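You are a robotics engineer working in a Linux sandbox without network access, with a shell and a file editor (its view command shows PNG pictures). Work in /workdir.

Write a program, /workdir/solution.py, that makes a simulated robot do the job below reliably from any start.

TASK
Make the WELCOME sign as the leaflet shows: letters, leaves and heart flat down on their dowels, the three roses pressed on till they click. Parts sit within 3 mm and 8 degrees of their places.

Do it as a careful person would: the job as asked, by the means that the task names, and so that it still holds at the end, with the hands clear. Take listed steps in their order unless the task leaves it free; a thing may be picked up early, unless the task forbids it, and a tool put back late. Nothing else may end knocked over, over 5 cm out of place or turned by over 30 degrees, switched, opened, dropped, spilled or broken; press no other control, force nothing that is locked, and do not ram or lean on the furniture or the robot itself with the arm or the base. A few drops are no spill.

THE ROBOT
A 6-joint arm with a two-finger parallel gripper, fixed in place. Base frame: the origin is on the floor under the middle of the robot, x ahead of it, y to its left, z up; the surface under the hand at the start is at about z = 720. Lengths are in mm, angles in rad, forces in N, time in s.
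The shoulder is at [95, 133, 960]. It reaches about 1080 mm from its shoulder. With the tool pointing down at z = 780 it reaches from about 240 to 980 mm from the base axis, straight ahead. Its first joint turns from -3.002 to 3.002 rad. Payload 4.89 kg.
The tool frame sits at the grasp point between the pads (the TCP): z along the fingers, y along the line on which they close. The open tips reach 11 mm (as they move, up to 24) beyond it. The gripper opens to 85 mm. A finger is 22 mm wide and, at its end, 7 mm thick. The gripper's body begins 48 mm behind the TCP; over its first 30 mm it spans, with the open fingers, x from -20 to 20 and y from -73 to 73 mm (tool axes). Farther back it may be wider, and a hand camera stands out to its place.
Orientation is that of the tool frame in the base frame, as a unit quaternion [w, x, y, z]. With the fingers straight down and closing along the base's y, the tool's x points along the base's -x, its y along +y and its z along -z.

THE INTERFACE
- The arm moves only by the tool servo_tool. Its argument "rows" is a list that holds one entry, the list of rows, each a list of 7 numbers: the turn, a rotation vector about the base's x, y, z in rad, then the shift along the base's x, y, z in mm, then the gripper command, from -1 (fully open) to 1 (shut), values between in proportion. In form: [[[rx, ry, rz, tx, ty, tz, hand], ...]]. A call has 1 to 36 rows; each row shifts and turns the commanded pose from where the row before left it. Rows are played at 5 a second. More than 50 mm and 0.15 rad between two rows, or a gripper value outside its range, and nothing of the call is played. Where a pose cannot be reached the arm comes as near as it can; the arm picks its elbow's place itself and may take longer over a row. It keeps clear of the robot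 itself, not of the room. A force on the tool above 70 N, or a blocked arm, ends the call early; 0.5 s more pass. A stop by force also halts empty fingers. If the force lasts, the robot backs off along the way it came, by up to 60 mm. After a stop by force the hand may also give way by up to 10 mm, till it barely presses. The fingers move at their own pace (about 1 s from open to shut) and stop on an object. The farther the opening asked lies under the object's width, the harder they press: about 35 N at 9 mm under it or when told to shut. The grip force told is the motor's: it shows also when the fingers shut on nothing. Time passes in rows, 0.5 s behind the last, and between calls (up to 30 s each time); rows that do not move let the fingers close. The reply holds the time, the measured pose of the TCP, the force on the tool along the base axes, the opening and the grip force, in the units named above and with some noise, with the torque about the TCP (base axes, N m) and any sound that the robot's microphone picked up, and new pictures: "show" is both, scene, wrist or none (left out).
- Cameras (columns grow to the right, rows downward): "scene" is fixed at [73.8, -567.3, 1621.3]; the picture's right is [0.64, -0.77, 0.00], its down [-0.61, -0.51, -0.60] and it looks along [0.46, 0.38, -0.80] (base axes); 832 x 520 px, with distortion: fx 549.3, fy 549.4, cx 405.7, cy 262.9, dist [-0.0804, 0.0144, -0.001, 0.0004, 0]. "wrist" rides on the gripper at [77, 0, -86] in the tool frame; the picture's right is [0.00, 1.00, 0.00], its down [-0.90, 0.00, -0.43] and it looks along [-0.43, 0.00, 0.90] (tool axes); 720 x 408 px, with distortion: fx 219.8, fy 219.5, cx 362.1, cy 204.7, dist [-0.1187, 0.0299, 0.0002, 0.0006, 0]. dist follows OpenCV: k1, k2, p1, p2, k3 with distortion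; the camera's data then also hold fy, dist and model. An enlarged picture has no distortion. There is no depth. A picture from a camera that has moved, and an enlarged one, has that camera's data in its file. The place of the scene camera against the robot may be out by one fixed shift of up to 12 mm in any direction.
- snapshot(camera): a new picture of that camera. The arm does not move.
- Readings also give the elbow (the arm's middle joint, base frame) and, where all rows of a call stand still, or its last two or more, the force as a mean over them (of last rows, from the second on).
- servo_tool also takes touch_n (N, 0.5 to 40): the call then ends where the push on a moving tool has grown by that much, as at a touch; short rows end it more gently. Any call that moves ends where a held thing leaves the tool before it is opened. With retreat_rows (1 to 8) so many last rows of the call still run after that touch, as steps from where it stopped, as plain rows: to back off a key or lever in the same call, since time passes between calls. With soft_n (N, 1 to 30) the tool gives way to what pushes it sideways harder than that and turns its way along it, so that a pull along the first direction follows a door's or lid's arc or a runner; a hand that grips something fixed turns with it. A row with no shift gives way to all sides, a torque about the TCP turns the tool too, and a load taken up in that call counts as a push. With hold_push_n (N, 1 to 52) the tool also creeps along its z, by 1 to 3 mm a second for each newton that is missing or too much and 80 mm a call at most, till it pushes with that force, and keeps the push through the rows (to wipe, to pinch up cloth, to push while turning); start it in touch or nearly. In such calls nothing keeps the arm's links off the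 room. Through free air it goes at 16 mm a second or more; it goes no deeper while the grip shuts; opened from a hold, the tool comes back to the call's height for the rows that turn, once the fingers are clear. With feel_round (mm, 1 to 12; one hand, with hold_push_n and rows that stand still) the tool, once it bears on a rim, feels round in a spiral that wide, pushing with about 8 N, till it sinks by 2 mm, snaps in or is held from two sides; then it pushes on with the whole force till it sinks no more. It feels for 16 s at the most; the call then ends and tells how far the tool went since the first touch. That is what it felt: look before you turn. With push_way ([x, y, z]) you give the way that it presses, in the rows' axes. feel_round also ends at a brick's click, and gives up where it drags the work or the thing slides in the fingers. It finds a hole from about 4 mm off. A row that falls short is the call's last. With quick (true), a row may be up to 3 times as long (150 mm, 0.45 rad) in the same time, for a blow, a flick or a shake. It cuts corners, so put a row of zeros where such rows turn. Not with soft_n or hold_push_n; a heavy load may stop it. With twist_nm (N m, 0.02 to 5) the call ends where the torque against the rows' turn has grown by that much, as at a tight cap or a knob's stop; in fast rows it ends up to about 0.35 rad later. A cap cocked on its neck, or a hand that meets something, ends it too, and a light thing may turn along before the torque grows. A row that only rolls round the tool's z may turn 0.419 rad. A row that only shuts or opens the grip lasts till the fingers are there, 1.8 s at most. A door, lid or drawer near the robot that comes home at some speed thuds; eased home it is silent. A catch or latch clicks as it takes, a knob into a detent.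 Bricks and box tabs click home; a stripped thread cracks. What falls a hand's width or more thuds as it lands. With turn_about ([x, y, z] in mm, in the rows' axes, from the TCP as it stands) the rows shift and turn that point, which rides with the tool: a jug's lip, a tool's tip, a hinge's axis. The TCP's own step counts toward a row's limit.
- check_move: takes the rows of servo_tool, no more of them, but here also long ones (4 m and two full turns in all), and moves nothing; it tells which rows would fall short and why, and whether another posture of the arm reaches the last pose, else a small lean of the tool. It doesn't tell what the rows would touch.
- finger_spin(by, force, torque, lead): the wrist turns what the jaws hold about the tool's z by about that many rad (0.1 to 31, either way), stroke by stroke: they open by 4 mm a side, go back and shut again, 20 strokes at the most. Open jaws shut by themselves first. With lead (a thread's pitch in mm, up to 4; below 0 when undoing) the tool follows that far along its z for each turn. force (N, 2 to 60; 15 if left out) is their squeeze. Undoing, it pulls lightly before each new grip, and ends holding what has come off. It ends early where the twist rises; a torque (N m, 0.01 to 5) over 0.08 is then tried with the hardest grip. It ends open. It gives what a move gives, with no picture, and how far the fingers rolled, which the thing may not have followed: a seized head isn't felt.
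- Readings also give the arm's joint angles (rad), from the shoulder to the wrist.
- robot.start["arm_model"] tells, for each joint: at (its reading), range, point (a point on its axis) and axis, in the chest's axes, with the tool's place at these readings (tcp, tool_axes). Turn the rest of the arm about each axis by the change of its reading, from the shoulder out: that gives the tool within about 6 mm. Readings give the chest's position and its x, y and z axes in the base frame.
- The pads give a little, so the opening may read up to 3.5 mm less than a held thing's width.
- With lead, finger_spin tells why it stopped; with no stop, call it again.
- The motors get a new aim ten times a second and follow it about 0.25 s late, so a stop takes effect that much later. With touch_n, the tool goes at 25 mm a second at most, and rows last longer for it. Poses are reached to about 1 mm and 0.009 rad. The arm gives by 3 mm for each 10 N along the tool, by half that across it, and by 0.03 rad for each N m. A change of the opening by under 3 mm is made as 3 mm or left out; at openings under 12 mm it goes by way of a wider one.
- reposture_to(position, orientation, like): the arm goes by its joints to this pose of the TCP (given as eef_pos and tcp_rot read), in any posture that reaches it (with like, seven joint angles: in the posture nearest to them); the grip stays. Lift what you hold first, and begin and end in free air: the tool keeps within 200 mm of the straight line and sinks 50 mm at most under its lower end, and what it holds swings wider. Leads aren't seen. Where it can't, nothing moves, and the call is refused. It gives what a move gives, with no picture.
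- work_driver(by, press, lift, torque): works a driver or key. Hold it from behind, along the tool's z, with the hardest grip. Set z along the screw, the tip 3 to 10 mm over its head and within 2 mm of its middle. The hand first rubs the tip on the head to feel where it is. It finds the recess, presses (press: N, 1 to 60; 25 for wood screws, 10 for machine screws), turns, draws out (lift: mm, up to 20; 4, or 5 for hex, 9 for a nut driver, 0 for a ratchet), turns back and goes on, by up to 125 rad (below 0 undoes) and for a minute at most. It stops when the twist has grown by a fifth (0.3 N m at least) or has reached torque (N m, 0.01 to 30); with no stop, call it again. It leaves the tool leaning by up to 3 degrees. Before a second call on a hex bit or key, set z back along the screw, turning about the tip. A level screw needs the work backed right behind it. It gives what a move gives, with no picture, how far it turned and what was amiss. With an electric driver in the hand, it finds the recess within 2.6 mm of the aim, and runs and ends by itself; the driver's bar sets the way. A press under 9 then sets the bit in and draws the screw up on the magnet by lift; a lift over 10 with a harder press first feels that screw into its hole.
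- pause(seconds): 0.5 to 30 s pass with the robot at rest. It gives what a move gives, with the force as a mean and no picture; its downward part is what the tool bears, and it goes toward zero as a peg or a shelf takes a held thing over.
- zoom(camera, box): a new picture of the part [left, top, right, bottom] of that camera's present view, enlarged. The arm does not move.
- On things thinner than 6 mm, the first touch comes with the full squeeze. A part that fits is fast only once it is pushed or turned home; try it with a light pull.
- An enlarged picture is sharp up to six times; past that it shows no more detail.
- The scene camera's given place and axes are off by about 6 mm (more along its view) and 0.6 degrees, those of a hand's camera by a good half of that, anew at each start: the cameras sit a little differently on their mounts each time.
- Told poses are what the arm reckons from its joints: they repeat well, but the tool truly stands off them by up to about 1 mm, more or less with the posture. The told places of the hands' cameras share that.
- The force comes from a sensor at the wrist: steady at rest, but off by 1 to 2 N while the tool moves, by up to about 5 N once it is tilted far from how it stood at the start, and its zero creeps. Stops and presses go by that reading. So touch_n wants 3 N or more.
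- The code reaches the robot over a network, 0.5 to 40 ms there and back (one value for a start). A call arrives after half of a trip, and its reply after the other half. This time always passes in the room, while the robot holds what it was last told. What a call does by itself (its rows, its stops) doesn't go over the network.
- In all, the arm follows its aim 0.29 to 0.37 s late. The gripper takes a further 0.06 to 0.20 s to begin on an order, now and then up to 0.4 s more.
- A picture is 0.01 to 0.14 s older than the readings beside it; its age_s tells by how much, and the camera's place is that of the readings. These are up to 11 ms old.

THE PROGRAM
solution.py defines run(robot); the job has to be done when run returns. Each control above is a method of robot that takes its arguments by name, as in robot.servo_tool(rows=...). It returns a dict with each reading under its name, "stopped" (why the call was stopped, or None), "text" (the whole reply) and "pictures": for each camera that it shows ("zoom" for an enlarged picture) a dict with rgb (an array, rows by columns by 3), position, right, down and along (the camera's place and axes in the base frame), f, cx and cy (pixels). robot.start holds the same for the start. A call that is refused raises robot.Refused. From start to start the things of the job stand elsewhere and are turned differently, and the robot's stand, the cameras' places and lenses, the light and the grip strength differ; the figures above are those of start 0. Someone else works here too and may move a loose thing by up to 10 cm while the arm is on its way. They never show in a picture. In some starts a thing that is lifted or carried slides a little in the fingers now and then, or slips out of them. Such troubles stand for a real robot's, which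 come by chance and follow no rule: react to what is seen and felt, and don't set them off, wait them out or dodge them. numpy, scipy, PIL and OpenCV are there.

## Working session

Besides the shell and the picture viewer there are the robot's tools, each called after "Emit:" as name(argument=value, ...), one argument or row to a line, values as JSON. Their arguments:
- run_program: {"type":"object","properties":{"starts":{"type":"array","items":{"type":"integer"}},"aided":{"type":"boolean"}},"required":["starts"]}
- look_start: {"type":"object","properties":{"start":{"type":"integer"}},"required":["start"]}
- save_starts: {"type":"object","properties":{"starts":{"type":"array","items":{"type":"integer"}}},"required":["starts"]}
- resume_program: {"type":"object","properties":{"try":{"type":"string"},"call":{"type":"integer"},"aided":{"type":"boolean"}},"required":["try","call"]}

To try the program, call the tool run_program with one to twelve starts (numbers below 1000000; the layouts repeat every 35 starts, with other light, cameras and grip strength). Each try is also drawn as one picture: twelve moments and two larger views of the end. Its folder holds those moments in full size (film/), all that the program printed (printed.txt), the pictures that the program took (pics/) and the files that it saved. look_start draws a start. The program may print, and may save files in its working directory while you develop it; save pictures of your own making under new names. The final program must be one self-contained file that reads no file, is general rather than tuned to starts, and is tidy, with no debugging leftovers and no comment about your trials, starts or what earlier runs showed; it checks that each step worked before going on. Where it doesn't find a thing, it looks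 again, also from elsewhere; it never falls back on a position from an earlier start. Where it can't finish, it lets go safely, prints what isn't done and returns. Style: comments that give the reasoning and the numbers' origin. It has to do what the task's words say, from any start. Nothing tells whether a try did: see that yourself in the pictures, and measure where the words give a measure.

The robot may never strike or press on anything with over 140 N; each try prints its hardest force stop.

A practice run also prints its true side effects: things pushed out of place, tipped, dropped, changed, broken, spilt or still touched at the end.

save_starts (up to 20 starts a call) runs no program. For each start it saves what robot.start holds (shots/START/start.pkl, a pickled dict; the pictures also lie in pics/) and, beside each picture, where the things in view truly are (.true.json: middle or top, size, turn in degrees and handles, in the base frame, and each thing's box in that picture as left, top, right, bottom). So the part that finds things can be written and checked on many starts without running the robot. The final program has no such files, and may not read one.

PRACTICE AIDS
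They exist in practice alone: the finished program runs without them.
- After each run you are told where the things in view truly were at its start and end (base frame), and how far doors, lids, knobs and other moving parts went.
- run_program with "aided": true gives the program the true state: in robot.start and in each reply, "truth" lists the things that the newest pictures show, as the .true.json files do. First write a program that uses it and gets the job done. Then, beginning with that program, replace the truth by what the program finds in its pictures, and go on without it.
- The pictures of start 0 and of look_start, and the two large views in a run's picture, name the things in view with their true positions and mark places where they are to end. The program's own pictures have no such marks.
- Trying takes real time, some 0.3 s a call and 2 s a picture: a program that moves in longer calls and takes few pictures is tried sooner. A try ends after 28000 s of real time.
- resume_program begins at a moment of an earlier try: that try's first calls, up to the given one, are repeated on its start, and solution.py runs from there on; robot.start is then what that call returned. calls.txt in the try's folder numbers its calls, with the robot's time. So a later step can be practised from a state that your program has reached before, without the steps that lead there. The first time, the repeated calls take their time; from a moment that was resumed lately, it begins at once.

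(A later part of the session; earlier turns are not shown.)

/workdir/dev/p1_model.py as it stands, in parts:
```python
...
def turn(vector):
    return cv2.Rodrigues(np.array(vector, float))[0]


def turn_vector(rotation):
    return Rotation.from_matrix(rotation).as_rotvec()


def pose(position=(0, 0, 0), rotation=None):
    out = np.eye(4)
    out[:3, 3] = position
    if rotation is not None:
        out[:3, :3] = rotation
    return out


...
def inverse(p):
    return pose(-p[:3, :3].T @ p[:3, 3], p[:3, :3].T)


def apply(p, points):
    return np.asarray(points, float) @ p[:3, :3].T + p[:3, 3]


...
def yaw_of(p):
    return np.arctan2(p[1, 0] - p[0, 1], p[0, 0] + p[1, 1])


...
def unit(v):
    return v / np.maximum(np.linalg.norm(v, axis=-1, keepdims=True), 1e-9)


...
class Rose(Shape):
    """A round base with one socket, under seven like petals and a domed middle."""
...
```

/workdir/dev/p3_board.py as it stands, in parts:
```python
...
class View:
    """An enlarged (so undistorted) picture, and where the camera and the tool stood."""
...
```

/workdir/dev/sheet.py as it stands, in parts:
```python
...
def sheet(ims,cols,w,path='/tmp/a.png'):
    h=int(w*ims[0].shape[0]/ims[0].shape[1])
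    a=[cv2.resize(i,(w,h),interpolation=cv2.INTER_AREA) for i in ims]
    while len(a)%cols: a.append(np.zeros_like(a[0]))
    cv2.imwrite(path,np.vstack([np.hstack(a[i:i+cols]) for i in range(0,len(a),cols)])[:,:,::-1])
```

```bash
cd /workdir/dev; cat p2_rose.py; cat p3_board.py; cat lib.py sheet.py base.py
```

```text
LARGE_ROSE = Rose('large rose', 'red', 27, (19.5, 1, 10), 1.1, [(24, 13), (23, 17), (22, 17), (21, 13)], [(17, 21), (11, 25)])
SMALL_ROSE = Rose('small rose', 'pink', 23, (15.8, 1, 10), 1.1, [(19.4, 12.5), (18.6, 16), (17.8, 16), (17, 12.5)], [(14, 19), (8, 23)])

# The leaflet's steps in their order: shape, and x, y and turn (degrees) on the board.
PLACES = [(shape, flat_pose(x, y, 0, np.radians(angle))) for shape, x, y, angle in [
    (W, -138.2, 0, 0), (E, -86, 0, 0), (L, -45.9, 0, 0), (C, -2.7, 0, 0),
    (O, 46.95, 0, 0), (M, 101, 0, 0), (E, 149.3, 0, 0),
    (LEAF, -112, 88, 24.4), (LEAF, 112, 88, -24.4), (LEAF, -115, -83, -42.3), (LEAF, 115, -83, 42.3),
    (LEAF, -60, -112, -12.2), (LEAF, 60, -112, 12.2),
    (HEART, 0, -112.5, 0),
    (LARGE_ROSE, 0, 118, 0), (SMALL_ROSE, -58, 106, 0), (SMALL_ROSE, 58, 106, 0)]]
SHAPES = [W, E, L, C, O, M, LEAF, HEART, LARGE_ROSE, SMALL_ROSE]

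BOARD_RADIUS, BOARD_THICKNESS, BAND = 184.9, 21.0, 46.3     # BAND: half the white stripe
DOWEL_HEIGHT, DOWEL_RADIUS, HOLE_RADIUS = 9.0, 2.5, 2.86
MAT_HALF, MAT_THICKNESS = np.array([140.0, 110.0]), 9.0     # the two trays that the parts lie about
LEAFLET = np.array([[0, -210, 0], [0, 210, 0], [158, 210, 262], [158, -210, 262]], float)


# ----------------------------------------------------------------- pictures

class View:
    """An enlarged (so undistorted) picture, and where the camera and the tool stood."""

    def __init__(self, picture, camera, tool, opening):
        self.rgb = cv2.GaussianBlur(picture['rgb'].astype(np.float32), (0, 0), 0.7)
        self.f, self.centre = picture['f'], np.array([picture['cx'], picture['cy']])
        self.size = np.array(self.rgb.shape[1::-1])
        self.camera, self.tool, self.opening = camera, tool, opening
        self.hidden = np.zeros(self.rgb.shape[:2], np.uint8)
        for piece in hand_pieces(opening):
            corners = self.project(apply(tool, piece)).clip(-3e4, 3e4)
            cv2.fillConvexPoly(self.hidden, cv2.convexHull(np.int32(corners)), 1)

    def project(self, points):
        local = (points - self.camera[:3, 3]) @ self.camera[:3, :3]
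        return local[..., :2] / np.maximum(local[..., 2:], 1.0) * self.f + self.centre

    def on_level(self, pixels, z):
        """Where the rays through these pixels meet a level plane."""
        rays = at_height((np.asarray(pixels) - self.centre) / self.f, 1) @ self.camera[:3, :3].T
        return self.camera[:3, 3] + rays * (z - self.camera[2, 3]) / rays[..., 2:]

    def pixels_per_mm(self, point):
        return self.f / max(1.0, (point - self.camera[:3, 3]) @ self.camera[:3, 2])

    def colours(self, pixels):
        return sample(self.rgb, pixels)

    def shows(self, pixels):
        inside = ((pixels > 2) & (pixels < self.size - 3)).all(-1)
        return inside & (sample(self.hidden, pixels, cv2.INTER_NEAREST) == 0)


def sample(image, pixels, how=cv2.INTER_LINEAR):
    pixels = np.asarray(pixels, np.float32)
    table = pixels.reshape(len(pixels), -1, 2)
    return cv2.remap(image, table, None, how).reshape(pixels.shape[:-1] + image.shape[2:])


def tip_reach(opening):
    """How far the fingertips stand beyond the TCP; measured by touching the table."""
    return np.interp(opening, [0, 10.5, 25.2, 42.4, 53.1, 68.5, 85.3], [24.1, 24.4, 24, 22.4, 20.3, 16.7, 10.8])


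def hand_pieces(opening):
    """Convex pieces, in the tool frame, that cover the hand as its own camera sees it."""
    half, tip = opening / 2, tip_reach(opening)
    pieces = [grid([-21, 21], [-75, 75], [-50, -80])]
    for side in (-1, 1):
        pad = grid([-12, 12], [half - 1, half + 9], [tip + 1, tip - 40])
        knuckle = grid([-15, 15], [half + 1, half + 23], [tip - 27, tip - 50])
        links = np.vstack([grid([-21, 21], [half + 1, half + 28], [tip - 37]), grid([-21, 21], [5, 75], [-62])])
        pieces += [piece * [1, side, 1] for piece in (pad, knuckle, links)]
    return pieces


def brightness(rgb):
    return np.log(rgb.sum(-1) / 3 + 8)


def warmth(rgb):
    """High on wood, low on the table and on white paint; shadows leave it alone."""
    return np.log((rgb[..., 0] + 8) / (rgb[..., 2] + 8))


def blush(rgb):
    """Above zero on red and pink, far below on green, near zero on table and wood."""
    return np.log((rgb[..., 0] + 8) * (rgb[..., 2] + 8) / (rgb[..., 1] + 8) ** 2)


def likeness(colour, rgb):
    """A measure that falls by about 1 from a part of this colour to what it lies on."""
    if colour == 'black':
        return -np.log(rgb[..., 0] + 8)
    if colour == 'green':
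        return -1.6 * blush(rgb)
    return (2.5 if colour == 'pink' else 1.0) * blush(rgb)


class Edges:
    """Points of a model, each with the line in one picture that it should lie on."""

    def __init__(self, view, points, pixels, normals, weight=1.0):
        self.view, self.points, self.pixels, self.normals, self.weight = view, points, pixels, normals, weight

    def misses(self, placed):
        return ((self.view.project(apply(placed, self.points)) - self.pixels) * self.normals).sum(1)


def across(view, points, ways):
    """The pixels of these points, and unit normals of the edges that run along `ways`."""
    pixels = view.project(points)
    tangent = unit(view.project(points + 0.1 * ways) - pixels)
    return pixels, np.c_[tangent[:, 1], -tangent[:, 0]]


def scan(view, pixels, normals, reach, respond, least):
    """Searches along each normal for the peak of a response; gives the offsets and which count."""
    if not len(pixels):
        return np.zeros(0), np.zeros(0, bool)
    steps = np.arange(-np.ceil(reach) - 5, np.ceil(reach) + 5.1, 0.5)
    track = pixels[:, None] + normals[:, None] * steps[:, None]
    response = respond(view.colours(track))
    # A peak near the expected place wins over a somewhat stronger one far from it.
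    allowed = (abs(steps) <= reach) & ndimage.minimum_filter1d(view.shows(track), 13, axis=1)
    peak = (response * allowed * (1 - 0.5 * (steps / reach) ** 2)).argmax(1).clip(3, len(steps) - 4)
    rows = np.arange(len(peak))
    for _ in range(2):
        peak = peak + np.argmax([response[rows, peak + k] for k in (-1, 0, 1)], 0) - 1
    a, b, c = (response[rows, peak + k] for k in (-1, 0, 1))
    offset = steps[peak] + 0.25 * (a - c) / np.minimum(a + c - 2 * b, -1e-9)
    return offset, allowed[rows, peak] & (b > least) & (b >= a) & (b >= c)


def fall(values):
    """The size of a step down along each row of half-pixel samples."""
    return -8 * ndimage.gaussian_filter1d(values, 2.2, axis=1, order=1)


def solve(start, misses, spread, rounds=6):
    """Robust least squares (Cauchy weights, 0.6 px) with a Gaussian prior about zero."""
    x, spread = np.array(start, float), np.array(spread, float)
    for k in range(rounds):
        r, weight = misses(x)
        slope = np.stack([(misses(x + d)[0] - r) / 1e-4 for d in np.eye(len(x)) * 1e-4], 1)
        scale = max(0.6, 1.5 * np.median(abs(r)))
        w = weight / (1 + (r / scale) ** 2) / scale ** 2
        x -= np.linalg.solve(slope.T @ (slope * w[:, None]) + np.diag(spread ** -2.0),
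                             slope.T @ (w * r) + x / spread ** 2)
    return x


def gather(edge_sets, placed):
    """All misses for one pose of the model, with their weights."""
    return (np.concatenate([e.misses(placed) for e in edge_sets]),
            np.concatenate([np.full(len(e.points), e.weight) for e in edge_sets]))


# ------------------------------------------------- fitting a part to pictures

def draw(shape, placed, project, size):
    """The part's silhouette as a mask, under a projection to pixels."""
    mask = np.zeros(size[::-1], np.uint8)
    pixels = np.int32(np.round(project(apply(placed, shape.corners)).clip(-4000, 4000) * 16))
    first = 0
    for face in shape.faces:
        rings = []
        for ring in face:
            rings.append(pixels[first:first + len(ring)])
            first += len(ring)
        cv2.fillPoly(mask, rings, 1, shift=4)
    return mask


def silhouette(view, shape, placed):
    """The model's edge points on the silhouette: points, pixels and outward normals."""
    pixels, normals = across(view, apply(placed, shape.points), shape.ways @ placed[:3, :3].T)
    corner = pixels.min(0) - 12
    fine = min(2.0, 900 / np.ptp(pixels, axis=0).max())
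    size = np.int32((pixels.max(0) + 12 - corner) * fine)
    mask = draw(shape, placed, lambda p: (view.project(p) - corner) * fine, size)
    steps = np.array([-4, -1.8, 1.8, 4])[:, None] / fine
    filled = sample(mask, (pixels[:, None] + normals[:, None] * steps - corner) * fine, cv2.INTER_NEAREST)
    side = filled @ np.array([1, 1, -1, -1])
    keep = abs(side) == 2
    return shape.points[keep], pixels[keep], normals[keep] * np.sign(side[keep])[:, None]


def part_edges(view, shape, placed, reach_mm):
    """Finds the silhouette and the holes' rims; also tells how many points were looked for."""
    reach = max(2.0, reach_mm * view.pixels_per_mm(placed[:3, 3]))
    points, pixels, normals = silhouette(view, shape, placed)
    seen = view.shows(pixels + 4 * normals) & view.shows(pixels - 4 * normals)
    points, pixels, normals = points[seen], pixels[seen], normals[seen]
    offset, good = scan(view, pixels, normals, reach, lambda rgb: fall(likeness(shape.colour, rgb)), 0.16)
    pixels = pixels + offset[:, None] * normals
    # Colour ratios pull an edge towards its darker side; the plain colour step has no such bias.
    offset, sharp = scan(view, pixels, normals, 2.5, lambda rgb: np.linalg.norm(fall(rgb), axis=2), 5)
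    good &= sharp
    found = [Edges(view, points[good], (pixels + offset[:, None] * normals)[good], normals[good])]
    if isinstance(shape, Flat) and reach_mm < 1.5:
        ring = at_height(circle(1, 14), 0)
        rims = np.vstack([at_height(hole, shape.height) + HOLE_RADIUS * ring for hole in shape.holes])
        pixels, normals = across(view, apply(placed, rims), np.tile(np.cross(ring, UP), (2, 1)) @ placed[:3, :3].T)
        offset, good = scan(view, pixels, normals, reach, lambda rgb: -fall(brightness(rgb)), 0.08)
        found.append(Edges(view, rims[good], (pixels + offset[:, None] * normals)[good], normals[good], 0.5))
    return found, len(points)


def fit_part(views, shape, guess, spread, reaches=(4, 2.5, 1.4, 0.8, 0.5)):
    """Refines a pose; also gives the share of the outline that then lies within 0.35 mm of an edge.

    `spread` says how far the guess may be out: three shifts and three turns in the part's axes.
    """
    x, share = np.zeros(6), 0.0
    middle = guess @ pose(UP * shape.height / 2)
    back = pose(-UP * shape.height / 2)
    for reach in reaches:
        found = [part_edges(view, shape, middle @ nudge(x) @ back, reach) for view in views]
        edge_sets = [edges for sets, _ in found for edges in sets]
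        if sum(len(edges.points) for edges in edge_sets) < 25:
            return guess, 0.0
        x = solve(x, lambda x: gather(edge_sets, middle @ nudge(x) @ back), spread, 4)
        placed = middle @ nudge(x) @ back
        hits = sum((abs(sets[0].misses(placed)) < max(1.0, 0.35 * sets[0].view.pixels_per_mm(placed[:3, 3]))).sum()
                   for sets, _ in found)
        share = hits / max(1, sum(count for _, count in found))
    return placed, share


# ------------------------------------------------ fitting the board to pictures

def etched_lines():
    """Points on the etched outlines: places, directions, and the step that each belongs to."""
    rows = [(apply(place, at_height(points, 0)), at_height(ways, 0) @ place[:3, :3].T, np.full(len(points), k))
            for k, (shape, place) in enumerate(PLACES) if isinstance(shape, Flat)
            for points, ways in (along(outline, 2.0) for outline in shape.outlines)]
    return [np.concatenate(column) for column in zip(*rows)]


def painted_edges():
    """Points on the rim and on the white stripe's sides, directed so that bare wood lies to the left."""
    rim, ways = along(circle(BOARD_RADIUS, 360), 6)
    wood = abs(rim[:, 1]) > BAND + 6
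    x = np.arange(-165, 166, 5.0)
    points = [rim[wood]] + [np.c_[x, np.full(len(x), side * BAND)] for side in (1, -1)]
    ways = [ways[wood]] + [np.tile([side, 0], (len(x), 1)) for side in (1, -1)]
    return at_height(np.vstack(points), 0), at_height(np.vstack(ways), 0)


ETCHED, PAINTED = etched_lines(), painted_edges()


def board_edges(view, board, reach_mm, covered=()):
    """Finds the stripe and the rim and, once the pose is close, the etched lines."""
    reach = max(2.0, reach_mm * view.pixels_per_mm(board[:3, 3]))
    points, ways = PAINTED
    placed = apply(board, points)
    pixels, normals = across(view, placed, -ways @ board[:3, :3].T)
    # Where the rim faces the camera its side shows below it, in the same wood.
    faces_camera = (np.linalg.norm(points, axis=1) > BOARD_RADIUS - 1) & (
        ((placed - board[:3, 3]) * (view.camera[:3, 3] - placed)).sum(1) > 0)
    offset, good = scan(view, pixels, normals, reach, lambda rgb: fall(warmth(rgb)), 0.12)
    good &= ~faces_camera
    found = [Edges(view, points[good], (pixels + offset[:, None] * normals)[good], normals[good], 0.1)]
    if reach_mm < 2.5:
        points, ways, step = ETCHED
        pixels, normals = across(view, apply(board, points), ways @ board[:3, :3].T)
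        keep = view.shows(pixels) & ~np.isin(step, covered)
        points, pixels, normals = points[keep], pixels[keep], normals[keep]
        offset, good = scan(view, pixels, normals, reach, lambda rgb: 12 * ndimage.gaussian_filter1d(
            np.log(rgb[..., 0] + 0.3 * rgb[..., 1] + 10), 2.2, axis=1, order=2), 0.025)
        found.append(Edges(view, points[good], (pixels + offset[:, None] * normals)[good], normals[good]))
    return found


def fit_board(views, guess, spread, reaches, covered=()):
    """Refines the board's pose; also gives how many points of the last kind sought agree with it."""
    x, agreeing = np.zeros(6), 0
    for reach in reaches:
        found = [board_edges(view, guess @ nudge(x), reach, covered) for view in views]
        edge_sets = [edges for sets in found for edges in sets]
        if sum(len(edges.points) for edges in edge_sets) < 20:
            return guess, 0
        x = solve(x, lambda x: gather(edge_sets, guess @ nudge(x)), spread, 4)
        agreeing = sum((abs(sets[-1].misses(guess @ nudge(x))) < 0.8).sum() for sets in found)
    return guess @ nudge(x), agreeing
import pickle,sys
src=''.join(open('/workdir/dev/'+f).read() for f in ('p1_model.py','p2_rose.py','p3_board.py'))
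exec(compile(src,'sol','exec'))
def told(pic):
    u,_,vt=np.linalg.svd(np.stack([pic['right'],pic['down'],pic['along']],1)); return pose(pic['position'],u@vt)
X0,Z0=pickle.load(open('/workdir/dev/cal0.pkl','rb'))
MOUNT=pose([76.85,0,-85.96],np.array([[-1.58e-03,-9.0234e-01,-4.3101e-01],[1,-1.74e-03,-3e-05],[-7.2e-04,-4.3101e-01,9.0235e-01]]))
def oldview(l,X=X0,op=85): T=told(l['pic']); return View(l['pic'],T@nudge(X),T@inverse(MOUNT),op)
def overlay(v,shape,P,z=1,sets=None):
    im=cv2.resize(((v.rgb/255)**.7*255).astype(np.uint8),None,fx=z,fy=z)
    im[cv2.resize(v.hidden,None,fx=z,fy=z)>0,2]=120
    pts,px,n=silhouette(v,shape,P)
    for p in px: cv2.circle(im,tuple(np.int32(((p+.5)*z-.5)*16)),16,(0,255,255),-1,cv2.LINE_AA,4)
    for e in part_edges(v,shape,P,.8)[0]:
        for p in e.pixels: cv2.circle(im,tuple(np.int32(((p+.5)*z-.5)*16)),12,(255,0,0),-1,cv2.LINE_AA,4)
    return im
import cv2,numpy as np,pickle,sys
def sheet(ims,cols,w,path='/tmp/a.png'):
    h=int(w*ims[0].shape[0]/ims[0].shape[1])
    a=[cv2.resize(i,(w,h),interpolation=cv2.INTER_AREA) for i in ims]
    while len(a)%cols: a.append(np.zeros_like(a[0]))
    cv2.imwrite(path,np.vstack([np.hstack(a[i:i+cols]) for i in range(0,len(a),cols)])[:,:,::-1])
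import numpy as np, cv2, pickle, time
from scipy.spatial.transform import Rotation as Rot
def quat_R(q): return Rot.from_quat([q[1],q[2],q[3],q[0]]).as_matrix()
DOWN=np.diag([-1.,1.,-1.])
def Rz(a): return Rot.from_rotvec([0,0,a]).as_matrix()
def Ry(a): return Rot.from_rotvec([0,a,0]).as_matrix()
def Rx(a): return Rot.from_rotvec([a,0,0]).as_matrix()
class Arm:
    def __init__(s,robot):
        s.r=robot; s.last=robot.start; s.hand=-1; s.log=[]
    @property
    def p(s): return np.array(s.last['eef_pos'],float)
    @property
    def R(s): return quat_R(s.last['tcp_rot'])
    def go(s,p,R=None,hand=None,step=45,settle=1,**kw):
        if R is None: R=s.R
        if hand is not None: s.hand=hand
        d=np.array(p,float)-s.p; rv=Rot.from_matrix(R@s.R.T).as_rotvec()
        n=max(1,int(np.ceil(max(np.linalg.norm(d)/step,np.linalg.norm(rv)/0.14))))
        rows=[list(rv/n)+list(d/n)+[s.hand]]*n+[[0]*6+[s.hand]]*settle
        rows=[[float(x) for x in r] for r in rows]
        while rows:
            s.last=s.r.servo_tool(rows=[rows[:36]],**kw); rows=rows[36:]
            if s.last['stopped']: print('stopped',s.last['stopped']); break
        return s.last
    def snap(s,name,cam='wrist',box=None):
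        r=s.r.snapshot(camera=cam) if box is None else s.r.zoom(camera=cam,box=[int(b) for b in box])
        pic=list(r['pictures'].values())[0]
        s.log.append(dict(name=name,pic=pic,p=s.p,R=s.R,box=box,truth=r.get('truth')))
        return pic,r
    def save(s): pickle.dump(s.log,open('log.pkl','wb'))
CAM_T=np.array([77.,0,-86.])
def project_wide(pic,P):
    P=np.atleast_2d(P)-pic['position']
    c=np.stack([P@pic['right'],P@pic['down'],P@pic['along']],1)
    x,y=c[:,0]/c[:,2],c[:,1]/c[:,2]
    k1,k2,p1,p2,k3=pic['dist']; r2=x*x+y*y; g=1+k1*r2+k2*r2*r2
    return np.stack([pic['f']*(x*g+2*p1*x*y+p2*(r2+2*x*x))+pic['cx'],pic['fy']*(y*g+p1*(r2+2*y*y)+2*p2*x*y)+pic['cy']],1)
def zoom_at(a,name,P,z):
    w=dict(a.r.start['pictures']['wrist']); R0=quat_R(a.r.start['tcp_rot']); p0=np.array(a.r.start['eef_pos'])
    w['position']=a.p+a.R@R0.T@(w['position']-p0)
    for k in('right','down','along'): w[k]=a.R@R0.T@w[k]
    u,v=project_wide(w,np.array(P,float))[0]
    W,H=720/z,408/z
    u=np.clip(u,W/2,720-W/2); v=np.clip(v,H/2,408-H/2)
    return a.snap(name,'wrist',[round(u-W/2),round(v-H/2),round(u+W/2),round(v+H/2)])
def cam_over(a,C,R,**kw):
    a.go(np.array(C,float)-R@CAM_T,R,settle=3,**kw)
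```

View /workdir/start0/pics/000_scene.png

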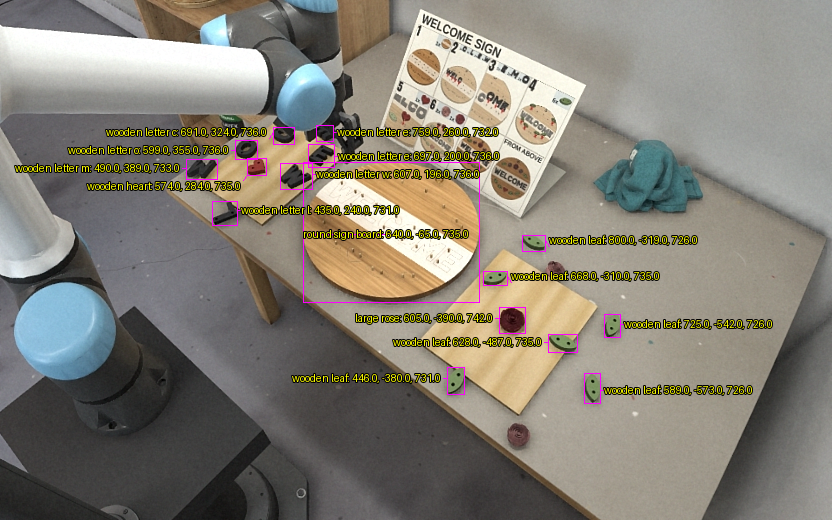

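View /workdir/start0/pics/000_wrist.png

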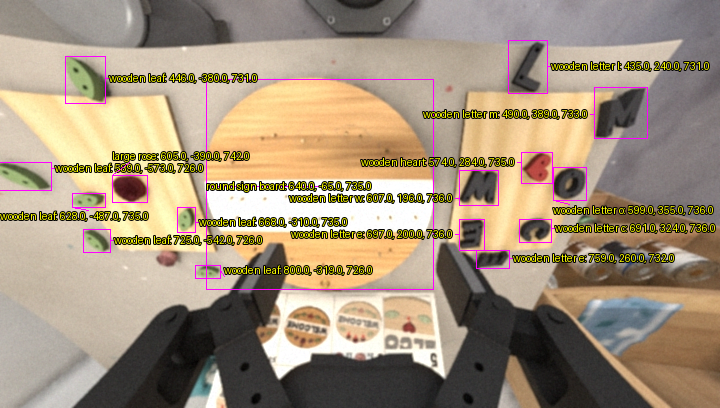

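```bash
cd /workdir; ls shots/0 shots/0/pics runs/004_start0 runs/004_start0/pics | head -80; python3 - <<'E'
import pickle,json,numpy as np
np.set_printoptions(precision=3,suppress=True)
s=pickle.load(open('shots/0/start.pkl','rb'))
for k,v in s.items():
    if k=='pictures':
        for c,p in v.items(): print(c,{a:(b if a!='rgb' else b.shape) for a,b in p.items()})
    else: print(k,':',v)
import glob
f=glob.glob('shots/0/pics/*scene*.true.json')[0]
print(open(f).read()[:5000])
E
```

```text
runs/004_start0:
calls.txt
film
film.png
log.pkl
pics
printed.txt
solution.py

runs/004_start0/pics:
000_scene.json
000_scene.png
000_wrist.json
000_wrist.png
002_wrist.json
002_wrist.png
004_wrist.json
004_wrist.png
007_wrist.json
007_wrist.png
009_wrist.json
009_wrist.png
012_zoom.json
012_zoom.png
014_zoom.json
014_zoom.png
017_zoom.json
017_zoom.png
020_zoom.json
020_zoom.png
023_zoom.json
023_zoom.png
025_zoom.json
025_zoom.png
029_zoom.json
029_zoom.png
031_zoom.json
031_zoom.png
034_zoom.json
034_zoom.png
037_zoom.json
037_zoom.png
040_zoom.json
040_zoom.png
042_zoom.json
042_zoom.png
046_zoom.json
046_zoom.png
048_zoom.json
048_zoom.png
051_zoom.json
051_zoom.png
054_zoom.json
054_zoom.png
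057_zoom.json
057_zoom.png
059_zoom.json
059_zoom.png
063_zoom.json
063_zoom.png
065_zoom.json
065_zoom.png
068_zoom.json
068_zoom.png
072_zoom.json
072_zoom.png
074_zoom.json
074_zoom.png
077_zoom.json
077_zoom.png
080_zoom.json
080_zoom.png
083_zoom.json
083_zoom.png
085_zoom.json
085_zoom.png
089_zoom.json
089_zoom.png
091_zoom.json
091_zoom.png
stopped : None
text : clock: 0.0
eef_pos: [562.9, 6.7, 968.3]
tcp_rot: [0.001, 0.0, 1.0, 0.0]
wrist_force: [-0.2, -0.1, 0.0]
moment: [0.01, -0.03, 0.01]
gripper_width: 85.3
grasp_force: 0.1
joint angles: [-0.257, 0.077, 0.0, 1.951, 2.03, 1.571, -0.257]
elbow: [94.1, -2.0, 1384.1]
chest position: [0.0, 0.0, 960.1]
chest axes: [[1.0, 0.0, 0.0], [0.0, 1.0, 0.0], [0.0, 0.0, 1.0]]
clock : 0.0
eef_pos : [562.9, 6.7, 968.3]
tcp_rot : [0.001, 0.0, 1.0, 0.0]
wrist_force : [-0.2, -0.1, 0.0]
moment : [0.01, -0.03, 0.01]
gripper_width : 85.3
grasp_force : 0.1
joint angles : [-0.257, 0.077, 0.0, 1.951, 2.03, 1.571, -0.257]
elbow : [94.1, -2.0, 1384.1]
chest position : [0.0, 0.0, 960.1]
chest axes : [[1.0, 0.0, 0.0], [0.0, 1.0, 0.0], [0.0, 0.0, 1.0]]
scene {'position': array([  73.8, -567.3, 1621.3]), 'right': array([ 0.642, -0.767,  0.   ]), 'down': array([-0.615, -0.514, -0.598]), 'along': array([ 0.459,  0.384, -0.801]), 'f': 549.3, 'cx': 405.7, 'cy': 262.9, 'fy': 549.4, 'dist': array([-0.08 ,  0.014, -0.001,  0.   ,  0.   ]), 'model': 'radial', 'age_s': 0.019, 'rgb': (520, 832, 3)}
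wrist {'position': array([ 484.9,    7.2, 1053.8]), 'right': array([0.001, 1.   , 0.   ]), 'down': array([ 0.902, -0.001,  0.432]), 'along': array([ 0.432, -0.   , -0.902]), 'f': 219.8, 'cx': 362.1, 'cy': 204.7, 'fy': 219.5, 'dist': array([-0.119,  0.03 ,  0.   ,  0.001,  0.   ]), 'model': 'radial', 'age_s': 0.033, 'rgb': (408, 720, 3)}
arm_model : {'at': [-0.25656, 0.07749, 0.0, 1.95163, 2.02999, 1.57062, -0.25691], 'range': [[-2.96706, 2.96706], [-1.65806, 1.95477], [0.0, 0.0], [0.03491, 2.86234], [-1.15192, 4.76475], [-2.96706, 2.96706], [-3.05433, 3.05433]], 'point': [[60.0, 0.0, 0.0], [95.0, 133.5, 0.0], [95.0, 133.5, 0.0], [93.6, -1.6, 423.7], [433.6, -90.8, 250.3], [465.9, 32.0, 250.3], [562.7, 6.7, 150.4]], 'axis': [[0.0, 0.0, 1.0], [0.2538, 0.9673, 0.0], [0.0, 0.0, 0.0], [0.2538, 0.9673, 0.0], [-0.2538, -0.9673, 0.0], [-0.9673, 0.2538, -0.0009], [0.0009, -0.0001, -1.0]], 'slides': [False, False, False, False, False, False, False], 'tcp': [562.8, 6.6, 8.3], 'tool_axes': [[-1.0, -0.0003, -0.0009], [-0.0003, 1.0, -0.0001], [0.0009, -0.0001, -1.0]]}
{"time_s": 0.0, "things": [{"name": "round sign board", "centre": [640.0, -65.0, 735.0], "size": [370.0, 368.0, 30.0], "yaw": -90.0, "tilt": 0, "foot_top_z": [720.0, 750.0], "box": [303, 162, 479, 302]}, {"name": "wooden letter w", "centre": [607.0, 196.0, 736.0], "size": [57.0, 52.0, 14.0], "yaw": -93.0, "tilt": 0, "foot_top_z": [729.0, 743.0], "box": [280, 163, 312, 189]}, {"name": "wooden letter e", "centre": [759.0, 260.0, 732.0], "size": [35.0, 52.0, 14.0], "yaw": -176.0, "tilt": 18, "foot_top_z": [720.0, 744.0], "box": [316, 125, 333, 141]}, {"name": "wooden letter l", "centre": [435.0, 240.0, 731.0], "size": [33.0, 52.0, 14.0], "yaw": 69.0, "tilt": 16, "foot_top_z": [720.0, 743.0], "box": [212, 201, 237, 225]}, {"name":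 "wooden letter c", "centre": [691.0, 324.0, 736.0], "size": [41.0, 51.0, 14.0], "yaw": 8.0, "tilt": 0, "foot_top_z": [729.0, 743.0], "box": [273, 127, 294, 144]}, {"name": "wooden letter o", "centre": [599.0, 355.0, 736.0], "size": [46.0, 52.0, 14.0], "yaw": -68.0, "tilt": 0, "foot_top_z": [729.0, 743.0], "box": [235, 140, 257, 159]}, {"name": "wooden letter m", "centre": [490.0, 389.0, 733.0], "size": [50.0, 52.0, 14.0], "yaw": 112.0, "tilt": 11, "foot_top_z": [720.0, 746.0], "box": [186, 159, 217, 179]}, {"name": "wooden letter e", "centre": [697.0, 200.0, 736.0], "size": [35.0, 52.0, 14.0], "yaw": -84.0, "tilt": 0, "foot_top_z": [729.0, 743.0], "box": [308, 144, 334, 167]}, {"name": "wooden leaf", "centre": [800.0, -319.0, 726.0], "size": [52.0, 25.0, 12.0], "yaw": 95.0, "tilt": 0, "foot_top_z": [720.0, 732.0], "box": [522, 235, 545, 251]}, {"name": "wooden leaf", "centre": [628.0, -487.0, 735.0], "size": [52.0, 25.0, 12.0], "yaw": -77.0, "tilt": 0, "foot_top_z": [729.0, 741.0], "box": [548, 334, 577, 352]}, {"name": "wooden leaf", "centre": [725.0, -542.0, 726.0], "size": [52.0, 25.0, 12.0], "yaw": -170.0, "tilt": 0, "foot_top_z": [720.0, 732.0], "box": [604, 314, 620, 337]}, {"name": "wooden leaf", "centre": [668.0, -310.0, 735.0], "size": [52.0, 25.0, 12.0], "yaw": 149.0, "tilt": 0, "foot_top_z": [729.0, 741.0], "box": [483, 271, 507, 285]}, {"name": "wooden leaf", "centre": [446.0, -380.0, 731.0], "size": [52.0, 25.0, 12.0], "yaw": -171.0, "tilt": 12, "foot_top_z": [720.0, 743.0], "box": [447, 367, 464, 394]}, {"name": "wooden leaf", "centre": [589.0, -573.0, 726.0], "size": [52.0, 25.0, 12.0], "yaw": -146.0, "tilt": 0, "foot_top_z": [720.0, 732.0], "box": [584, 373, 600, 403]}, {"name": "wooden heart", "centre": [574.0, 284.0, 735.0], "size": [46.0, 40.0, 12.0],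 "yaw": 9.0, "tilt": 0, "foot_top_z": [729.0, 741.0], "box": [247, 158, 266, 175]}, {"name": "large rose", "centre": [605.0, -390.0, 742.0], "size": [48.0, 47.0, 27.0], "yaw": 0.0, "tilt": 0, "foot_top_z": [729.0, 756.0], "box": [499, 307, 525, 333]}]}
```

```bash
cd /workdir/dev; cat > p2_rose.py <<'E'
LARGE_ROSE = Rose('large rose', 'red', 27, (20.26, 1.6, 9.3), 1.21,
                  [(24.62, 15.29), (23.49, 18.39), (22.42, 18.04), (21.56, 17.43)], [(17.6, 23.05), (11.1, 25.3)])
SMALL_ROSE = Rose('small rose', 'pink', 23, (16.14, 1.8, 9.0), 1.21,
                  [(19.49, 14.4), (18.6, 17.12), (17.76, 16.8), (17.23, 16.24)], [(14.8, 20.2), (8.0, 23.1)])
E
python3 - <<'E'
import pickle,numpy as np
from sheet import sheet
ims=[]
for s in range(20):
    d=pickle.load(open(f'/workdir/shots/{s}/start.pkl','rb'))
    ims.append(d['pictures']['scene']['rgb'])
sheet(ims,4,480)
for r in ('003','004','005'):
    L=pickle.load(open(f'/workdir/runs/{r}_start0/log.pkl','rb'))
    print(r,[(i,l['name'],int(l['pic']['f'])) for i,l in enumerate(L)])
E
```

```text
003 [(0, 'cal', 438), (1, 'cal', 437), (2, 'cal', 436), (3, 'cal', 438), (4, 'cal', 437), (5, 'cal', 436), (6, 'cal', 437), (7, 'cal', 437), (8, 'cal', 436), (9, 'cal', 436), (10, 'tile', 855), (11, 'tile', 856), (12, 'tile', 856), (13, 'tile', 856), (14, 'tile', 855), (15, 'tile', 856), (16, 'tile', 856), (17, 'tile', 856), (18, 'tile', 855), (19, 'tile', 856), (20, 'tile', 856), (21, 'tile', 856), (22, 'tile', 856), (23, 'tile', 856), (24, 'side', 1288), (25, 'side', 1142)]
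004 [(0, 'survey', 219), (1, 'survey', 219), (2, 'survey', 219), (3, 'survey', 219), (4, 'wooden letter w1', 993), (5, 'wooden letter w1', 853), (6, 'wooden letter w1', 848), (7, 'wooden letter e2', 998), (8, 'wooden letter e2', 853), (9, 'wooden letter e2', 848), (10, 'wooden letter l3', 996), (11, 'wooden letter l3', 853), (12, 'wooden letter l3', 848), (13, 'wooden letter c4', 1005), (14, 'wooden letter c4', 853), (15, 'wooden letter c4', 848), (16, 'wooden letter o5', 1007), (17, 'wooden letter o5', 853), (18, 'wooden letter o5', 848), (19, 'wooden letter m6', 1005), (20, 'wooden letter m6', 853), (21, 'wooden letter m6', 848), (22, 'wooden letter e7', 1008), (23, 'wooden letter e7', 853), (24, 'wooden letter e7', 848), (25, 'wooden leaf9', 998), (26, 'wooden leaf9', 853), (27, 'wooden leaf9', 848), (28, 'wooden leaf12', 1008), (29, 'wooden leaf12', 853), (30, 'wooden leaf12', 848), (31, 'wooden heart14', 996), (32, 'wooden heart14', 853), (33, 'wooden heart14', 848), (34, 'large rose15', 1005), (35, 'large rose15', 853), (36, 'large rose15', 848), (37, 'small1', 993), (38, 'small1', 853), (39, 'small1', 848), (40, 'small2', 1007), (41, 'small2', 853), (42, 'small2', 848), (43, 'fingers-1.00', 219), (44, 'fingersz-1.00', 611), (45, 'fingers-0.60', 219), (46, 'fingersz-0.60', 611), (47, 'fingers-0.25', 219), (48, 'fingersz-0.25', 611), (49, 'fingers0.00', 219), (50, 'fingersz0.00', 611), (51, 'fingers0.40', 219), (52, 'fingersz0.40', 611), (53, 'fingers0.75', 219), (54, 'fingersz0.75', 611), (55, 'fingers1.00', 219), (56, 'fingersz1.00', 611)]
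005 [(0, 'large', 993), (1, 'large', 1080), (2, 'large', 1080), (3, 'large', 1080), (4, 'large', 1080), (5, 'large', 1080), (6, 'large', 1080), (7, 'large', 1080), (8, 'large', 1080), (9, 'large', 1080), (10, 'large', 1080), (11, 'large', 1080), (12, 'large', 1079), (13, 'large', 1008), (14, 'large', 996), (15, 'large', 1008), (16, 'large', 999), (17, 'large', 1008), (18, 'large', 996), (19, 'small', 996), (20, 'small', 1080), (21, 'small', 1080), (22, 'small', 1080), (23, 'small', 1080), (24, 'small', 1080), (25, 'small', 1080), (26, 'small', 1080), (27, 'small', 1080), (28, 'small', 1080), (29, 'small', 1080), (30, 'small', 1080), (31, 'small', 1080), (32, 'small', 1008), (33, 'small', 996), (34, 'small', 998), (35, 'small', 994), (36, 'small', 1008), (37, 'small', 1008), (38, 'leaflet', 219), (39, 'leaflet', 1065)]
```

View /tmp/a.png

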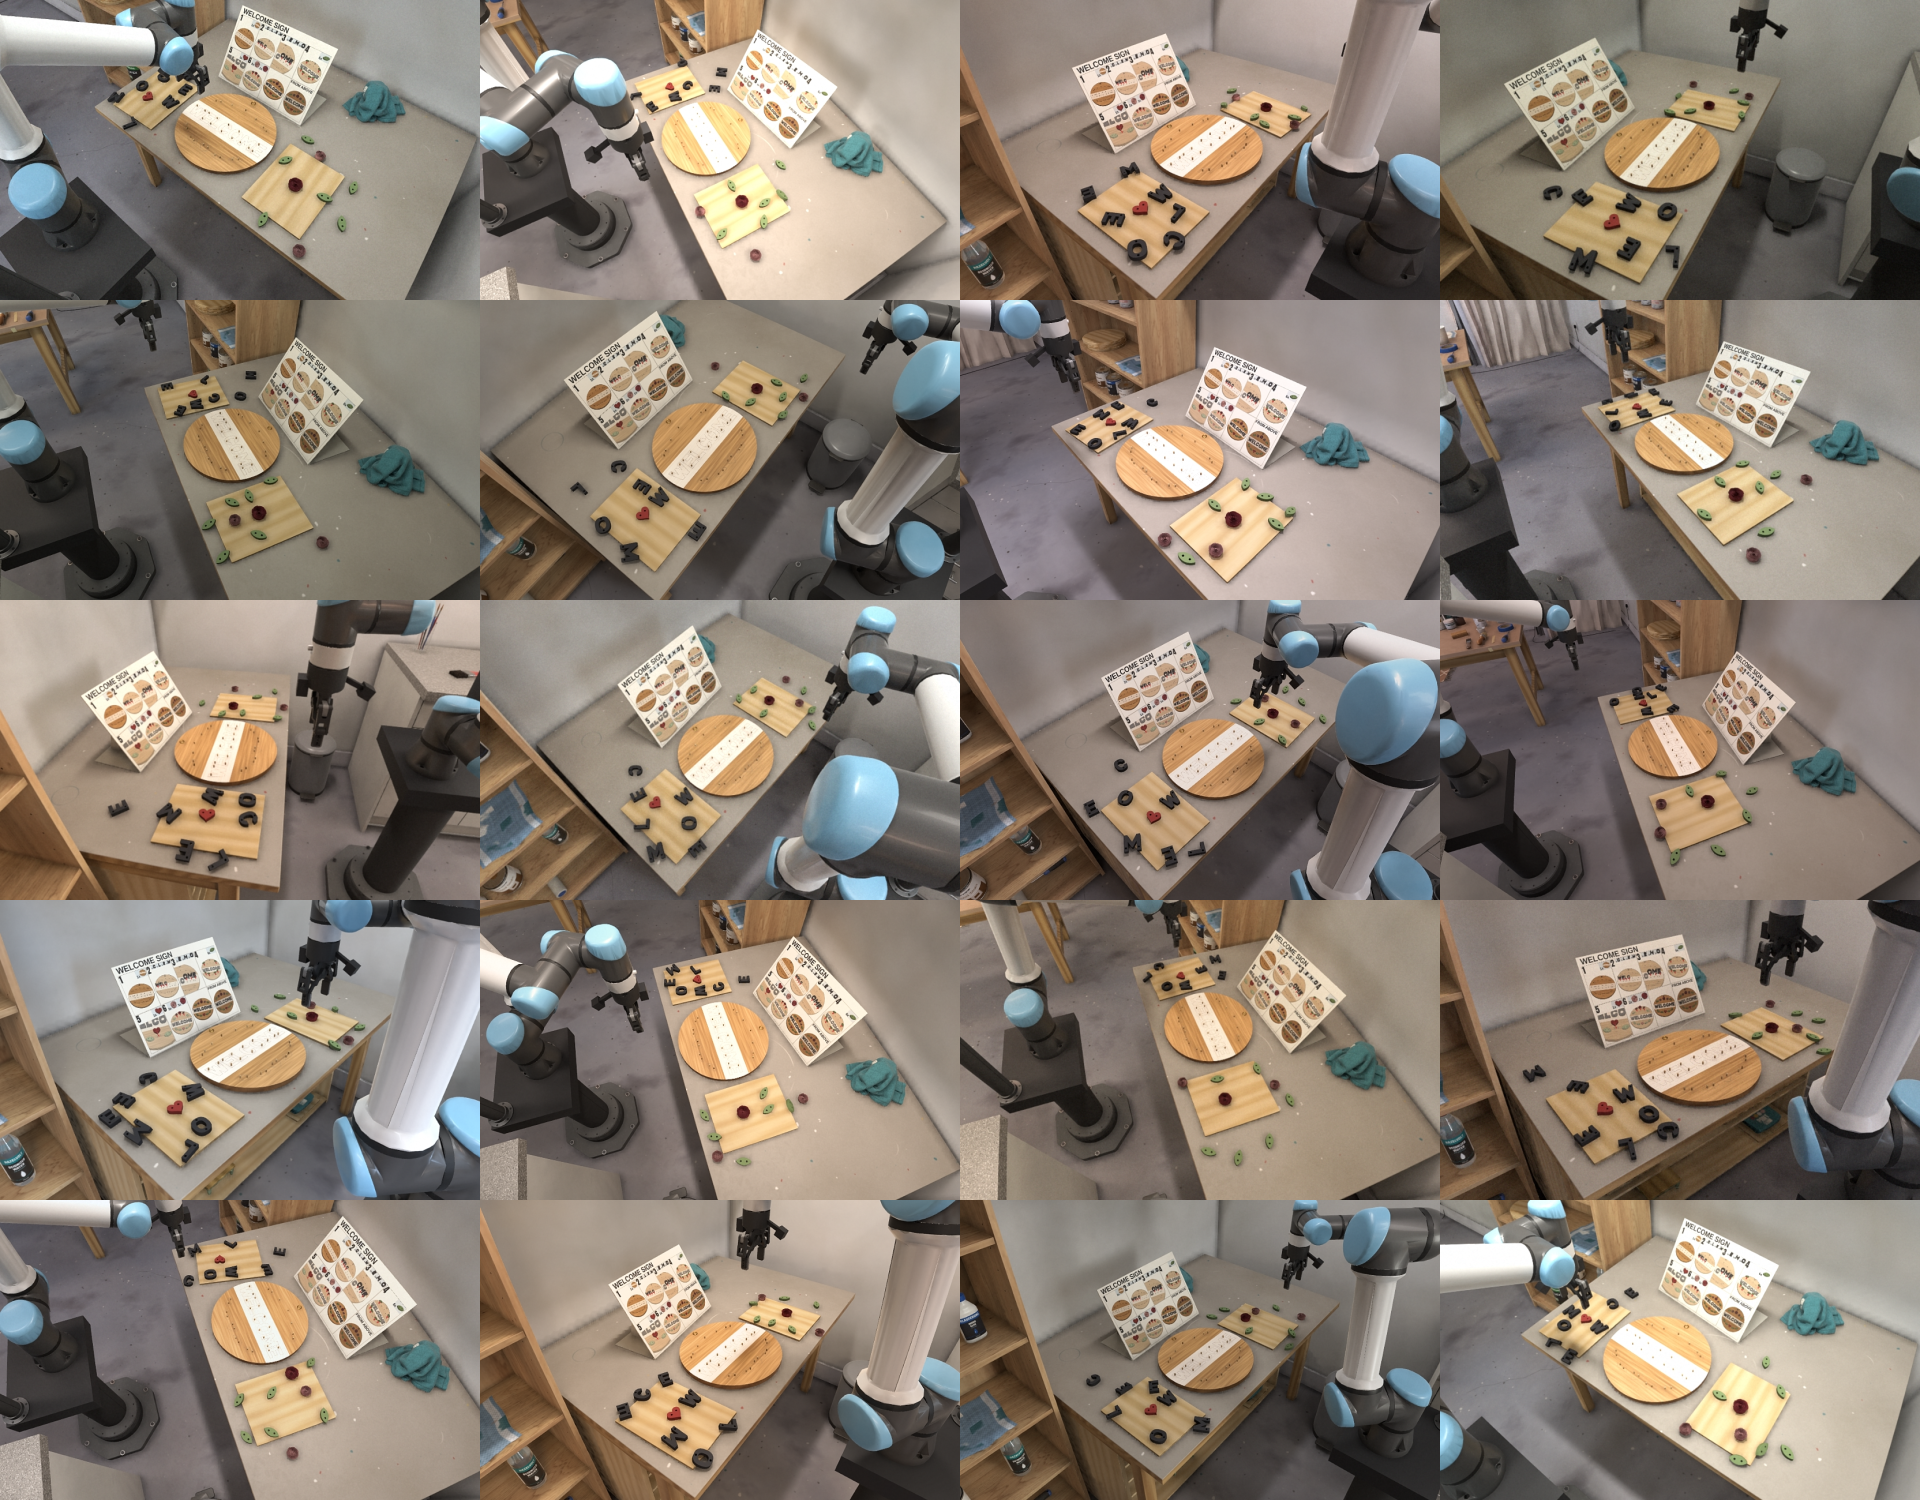

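```bash
cd /workdir/dev; cat > p4_arm.py <<'E'


# ------------------------------------------------------------------ the arm

DOWN = np.diag([-1.0, 1.0, -1.0])       # fingers straight down, closing along the base's y
FULL_OPENING = 85.0


class Trouble(Exception):
    """A step went wrong; whoever catches it decides what to try next."""


def hand_pose(position, yaw, lean=(0, 0)):
    return pose(position, turn([*lean, 0]) @ turn(yaw * UP) @ DOWN)


def lean_and_yaw(tool):
    axis = np.cross(-UP, tool[:3, 2])
    lean = unit(axis) * np.arctan2(np.linalg.norm(axis), -tool[2, 2])
    return lean[:2], yaw_of(turn(-lean) @ tool[:3, :3] @ DOWN)


def told_camera(picture):
    u, _, vt = np.linalg.svd(np.stack([picture[axis] for axis in ('right', 'down', 'along')], 1))
    return pose(picture['position'], u @ vt)


class Arm:
    """Moves, grips and takes pictures.  The link lengths are those of start['arm_model']."""

    def __init__(self, robot):
        self.robot, self.asked = robot, FULL_OPENING
        self.note(robot.start)
        self.shoulder = np.add(robot.start['chest position'], robot.start['arm_model']['point'][0])
        self.lens = robot.start['pictures']['wrist']
        self.told_mount = inverse(self.tool) @ told_camera(self.lens)
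        self.mount = self.told_mount

    def note(self, reply):
        self.reply, self.opening = reply, reply['gripper_width']
        self.tool = pose(reply['eef_pos'], Rotation.from_quat(np.roll(reply['tcp_rot'], -1)).as_matrix())
        self.force = np.array(reply.get('mean force', reply['wrist_force']), float)

    def posture(self, tool):
        """The first joint's angle, the wrist's roll, and the middles of the wrist's three housings."""
        wrist = tool[:3, 3] - 242 * tool[:3, 2]
        x, y = (wrist - self.shoulder)[:2]
        swing = np.arctan2(y, x) - np.arcsin(min(1, 127 / np.hypot(x, y)))
        side = np.array([-np.sin(swing), np.cos(swing), 0])
        knuckle = wrist - 100 * unit(np.cross(tool[:3, 2], side))
        roll = (lean_and_yaw(tool)[1] - swing + np.pi) % (2 * np.pi) - np.pi
        return swing, roll, np.array([wrist, knuckle, knuckle - 127 * side])

    def reaches(self, tool, spare=0.0):
        """Arm and forearm make 816 mm and the wrist rolls 3.05 rad; both are used a little short of that."""
        _, roll, housings = self.posture(tool)
        return 260 < np.linalg.norm(housings[2] - self.shoulder) < 802 - spare and abs(roll) < 2.9 - spare / 150

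    def between(self, first, last, step=45.0):
        """Poses on the way; the yaw goes the way round that the wrist allows."""
        ends = []
        for tool in (first, last):
            swing, roll, _ = self.posture(tool)
            ends.append(np.r_[tool[:3, 3], swing + roll, lean_and_yaw(tool)[0]])
        change = ends[1] - ends[0]
        count = int(max(np.linalg.norm(change[:3]), 330 * np.linalg.norm(change[3:])) / step) + 1
        return [hand_pose(v[:3], v[3], v[4:]) for v in np.linspace(*ends, count + 1)[1:]]

    def play(self, rows, **options):
        """Plays rows of a turn and a shift; gives the reason if they were stopped."""
        hand = 1 - 2 * self.asked / FULL_OPENING
        rows = [[float(v) for v in (*row, hand)] for row in rows]
        for first in range(0, len(rows), 36):
            self.note(self.robot.servo_tool(rows=[rows[first:first + 36]], **options))
            if self.reply['stopped']:
                return self.reply['stopped']
        return None

    def rows(self, targets, step=45.0, rest=3):
        rows, at = [], self.tool
        for target in targets:
            for tool in self.between(at, target, step):
                rows.append([*turn_vector(tool[:3, :3] @ at[:3, :3].T), *(tool[:3, 3] - at[:3, 3])])
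                at = tool
            rows.append(np.zeros(6))        # the arm lags by more than a row and would cut the corner
        return rows[:-1] + [np.zeros(6)] * rest

    def move(self, *targets, step=45.0):
        """Through free air; after three still rows the arm is at rest for a picture."""
        stopped = self.play(self.rows(targets, step))
        if stopped:
            raise Trouble(stopped)

    def feel(self, target, touch, step=1.5):
        """Creeps towards a pose; tells whether it touched something before."""
        stopped = self.play(self.rows([target], step, 0), touch_n=touch)
        if stopped and 'as much as was asked' not in stopped:
            raise Trouble(stopped)
        return bool(stopped)

    def set_opening(self, opening):
        self.asked = float(np.clip(opening, 0, FULL_OPENING))
        self.play([np.zeros(6)] * 3)

    def look(self, point=None, zoom=1.0):
        """A picture of the hand camera, enlarged about a point."""
        lens = self.lens
        size = np.array(lens['rgb'].shape[1::-1])
        middle = size / 2
        if point is not None:
            local = apply(inverse(self.tool @ self.mount), point)
            ray = local[:2] / max(local[2], 1.0)
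            k1, k2 = lens['dist'][:2]
            square = min(ray @ ray, 3.0)
            middle = ray * (1 + k1 * square + k2 * square ** 2) * lens['f'] + [lens['cx'], lens['cy']]
        half = size / 2 / zoom
        middle = np.clip(middle, half, size - half)
        box = [int(round(v)) for v in (*(middle - half), *(middle + half))]
        picture = self.robot.zoom(camera='wrist', box=box)['pictures']['zoom']
        return self.view(picture)

    def view(self, picture):
        # The picture's axes tell the tool's turn more finely than the three decimals of the reading.
        tool = pose(self.tool[:3, 3], told_camera(picture)[:3, :3] @ self.told_mount[:3, :3].T)
        return View(picture, tool @ self.mount, tool, self.opening)
E
python3 - <<'E'
import pickle,numpy as np
L=pickle.load(open('/workdir/runs/004_start0/log.pkl','rb'))
from sheet import sheet
for i in (4,5,6,44): 
    l=L[i]; p=l['pic']; print(l['box'],p['f'],p['cx'],p['cy'],p['rgb'].shape, np.round(l['R'].T@p['along'],4), np.round(l['R'].T@p['right'],4), p['along'])
sheet([L[i]['pic']['rgb'] for i in range(4)],2,720)
E
```

```text
[290, 62, 434, 144] 993.4 360.9 688.3 (411, 720, 3) [-4.301e-01 -4.000e-04  9.028e-01] [-2.e-03  1.e+00 -6.e-04] [ 0.4355  0.0014 -0.9002]
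[272, 165, 452, 267] 853.7 360.5 159.9 (411, 720, 3) [-4.310e-01  6.000e-04  9.023e-01] [-0.0015  1.     -0.0015] [ 0.4292 -0.003  -0.9032]
[272, 182, 452, 284] 848.1 360.7 91.7 (411, 720, 3) [-4.289e-01 -4.000e-04  9.033e-01] [-0.0029  1.     -0.001 ] [-0.0016 -0.434  -0.9009]
[240, 200, 480, 336] 611.2 367.2 14.9 (411, 720, 3) [-0.4319 -0.0012  0.9019] [-3.2e-03  1.0e+00 -3.0e-04] [ 0.4337 -0.0047 -0.901 ]
```

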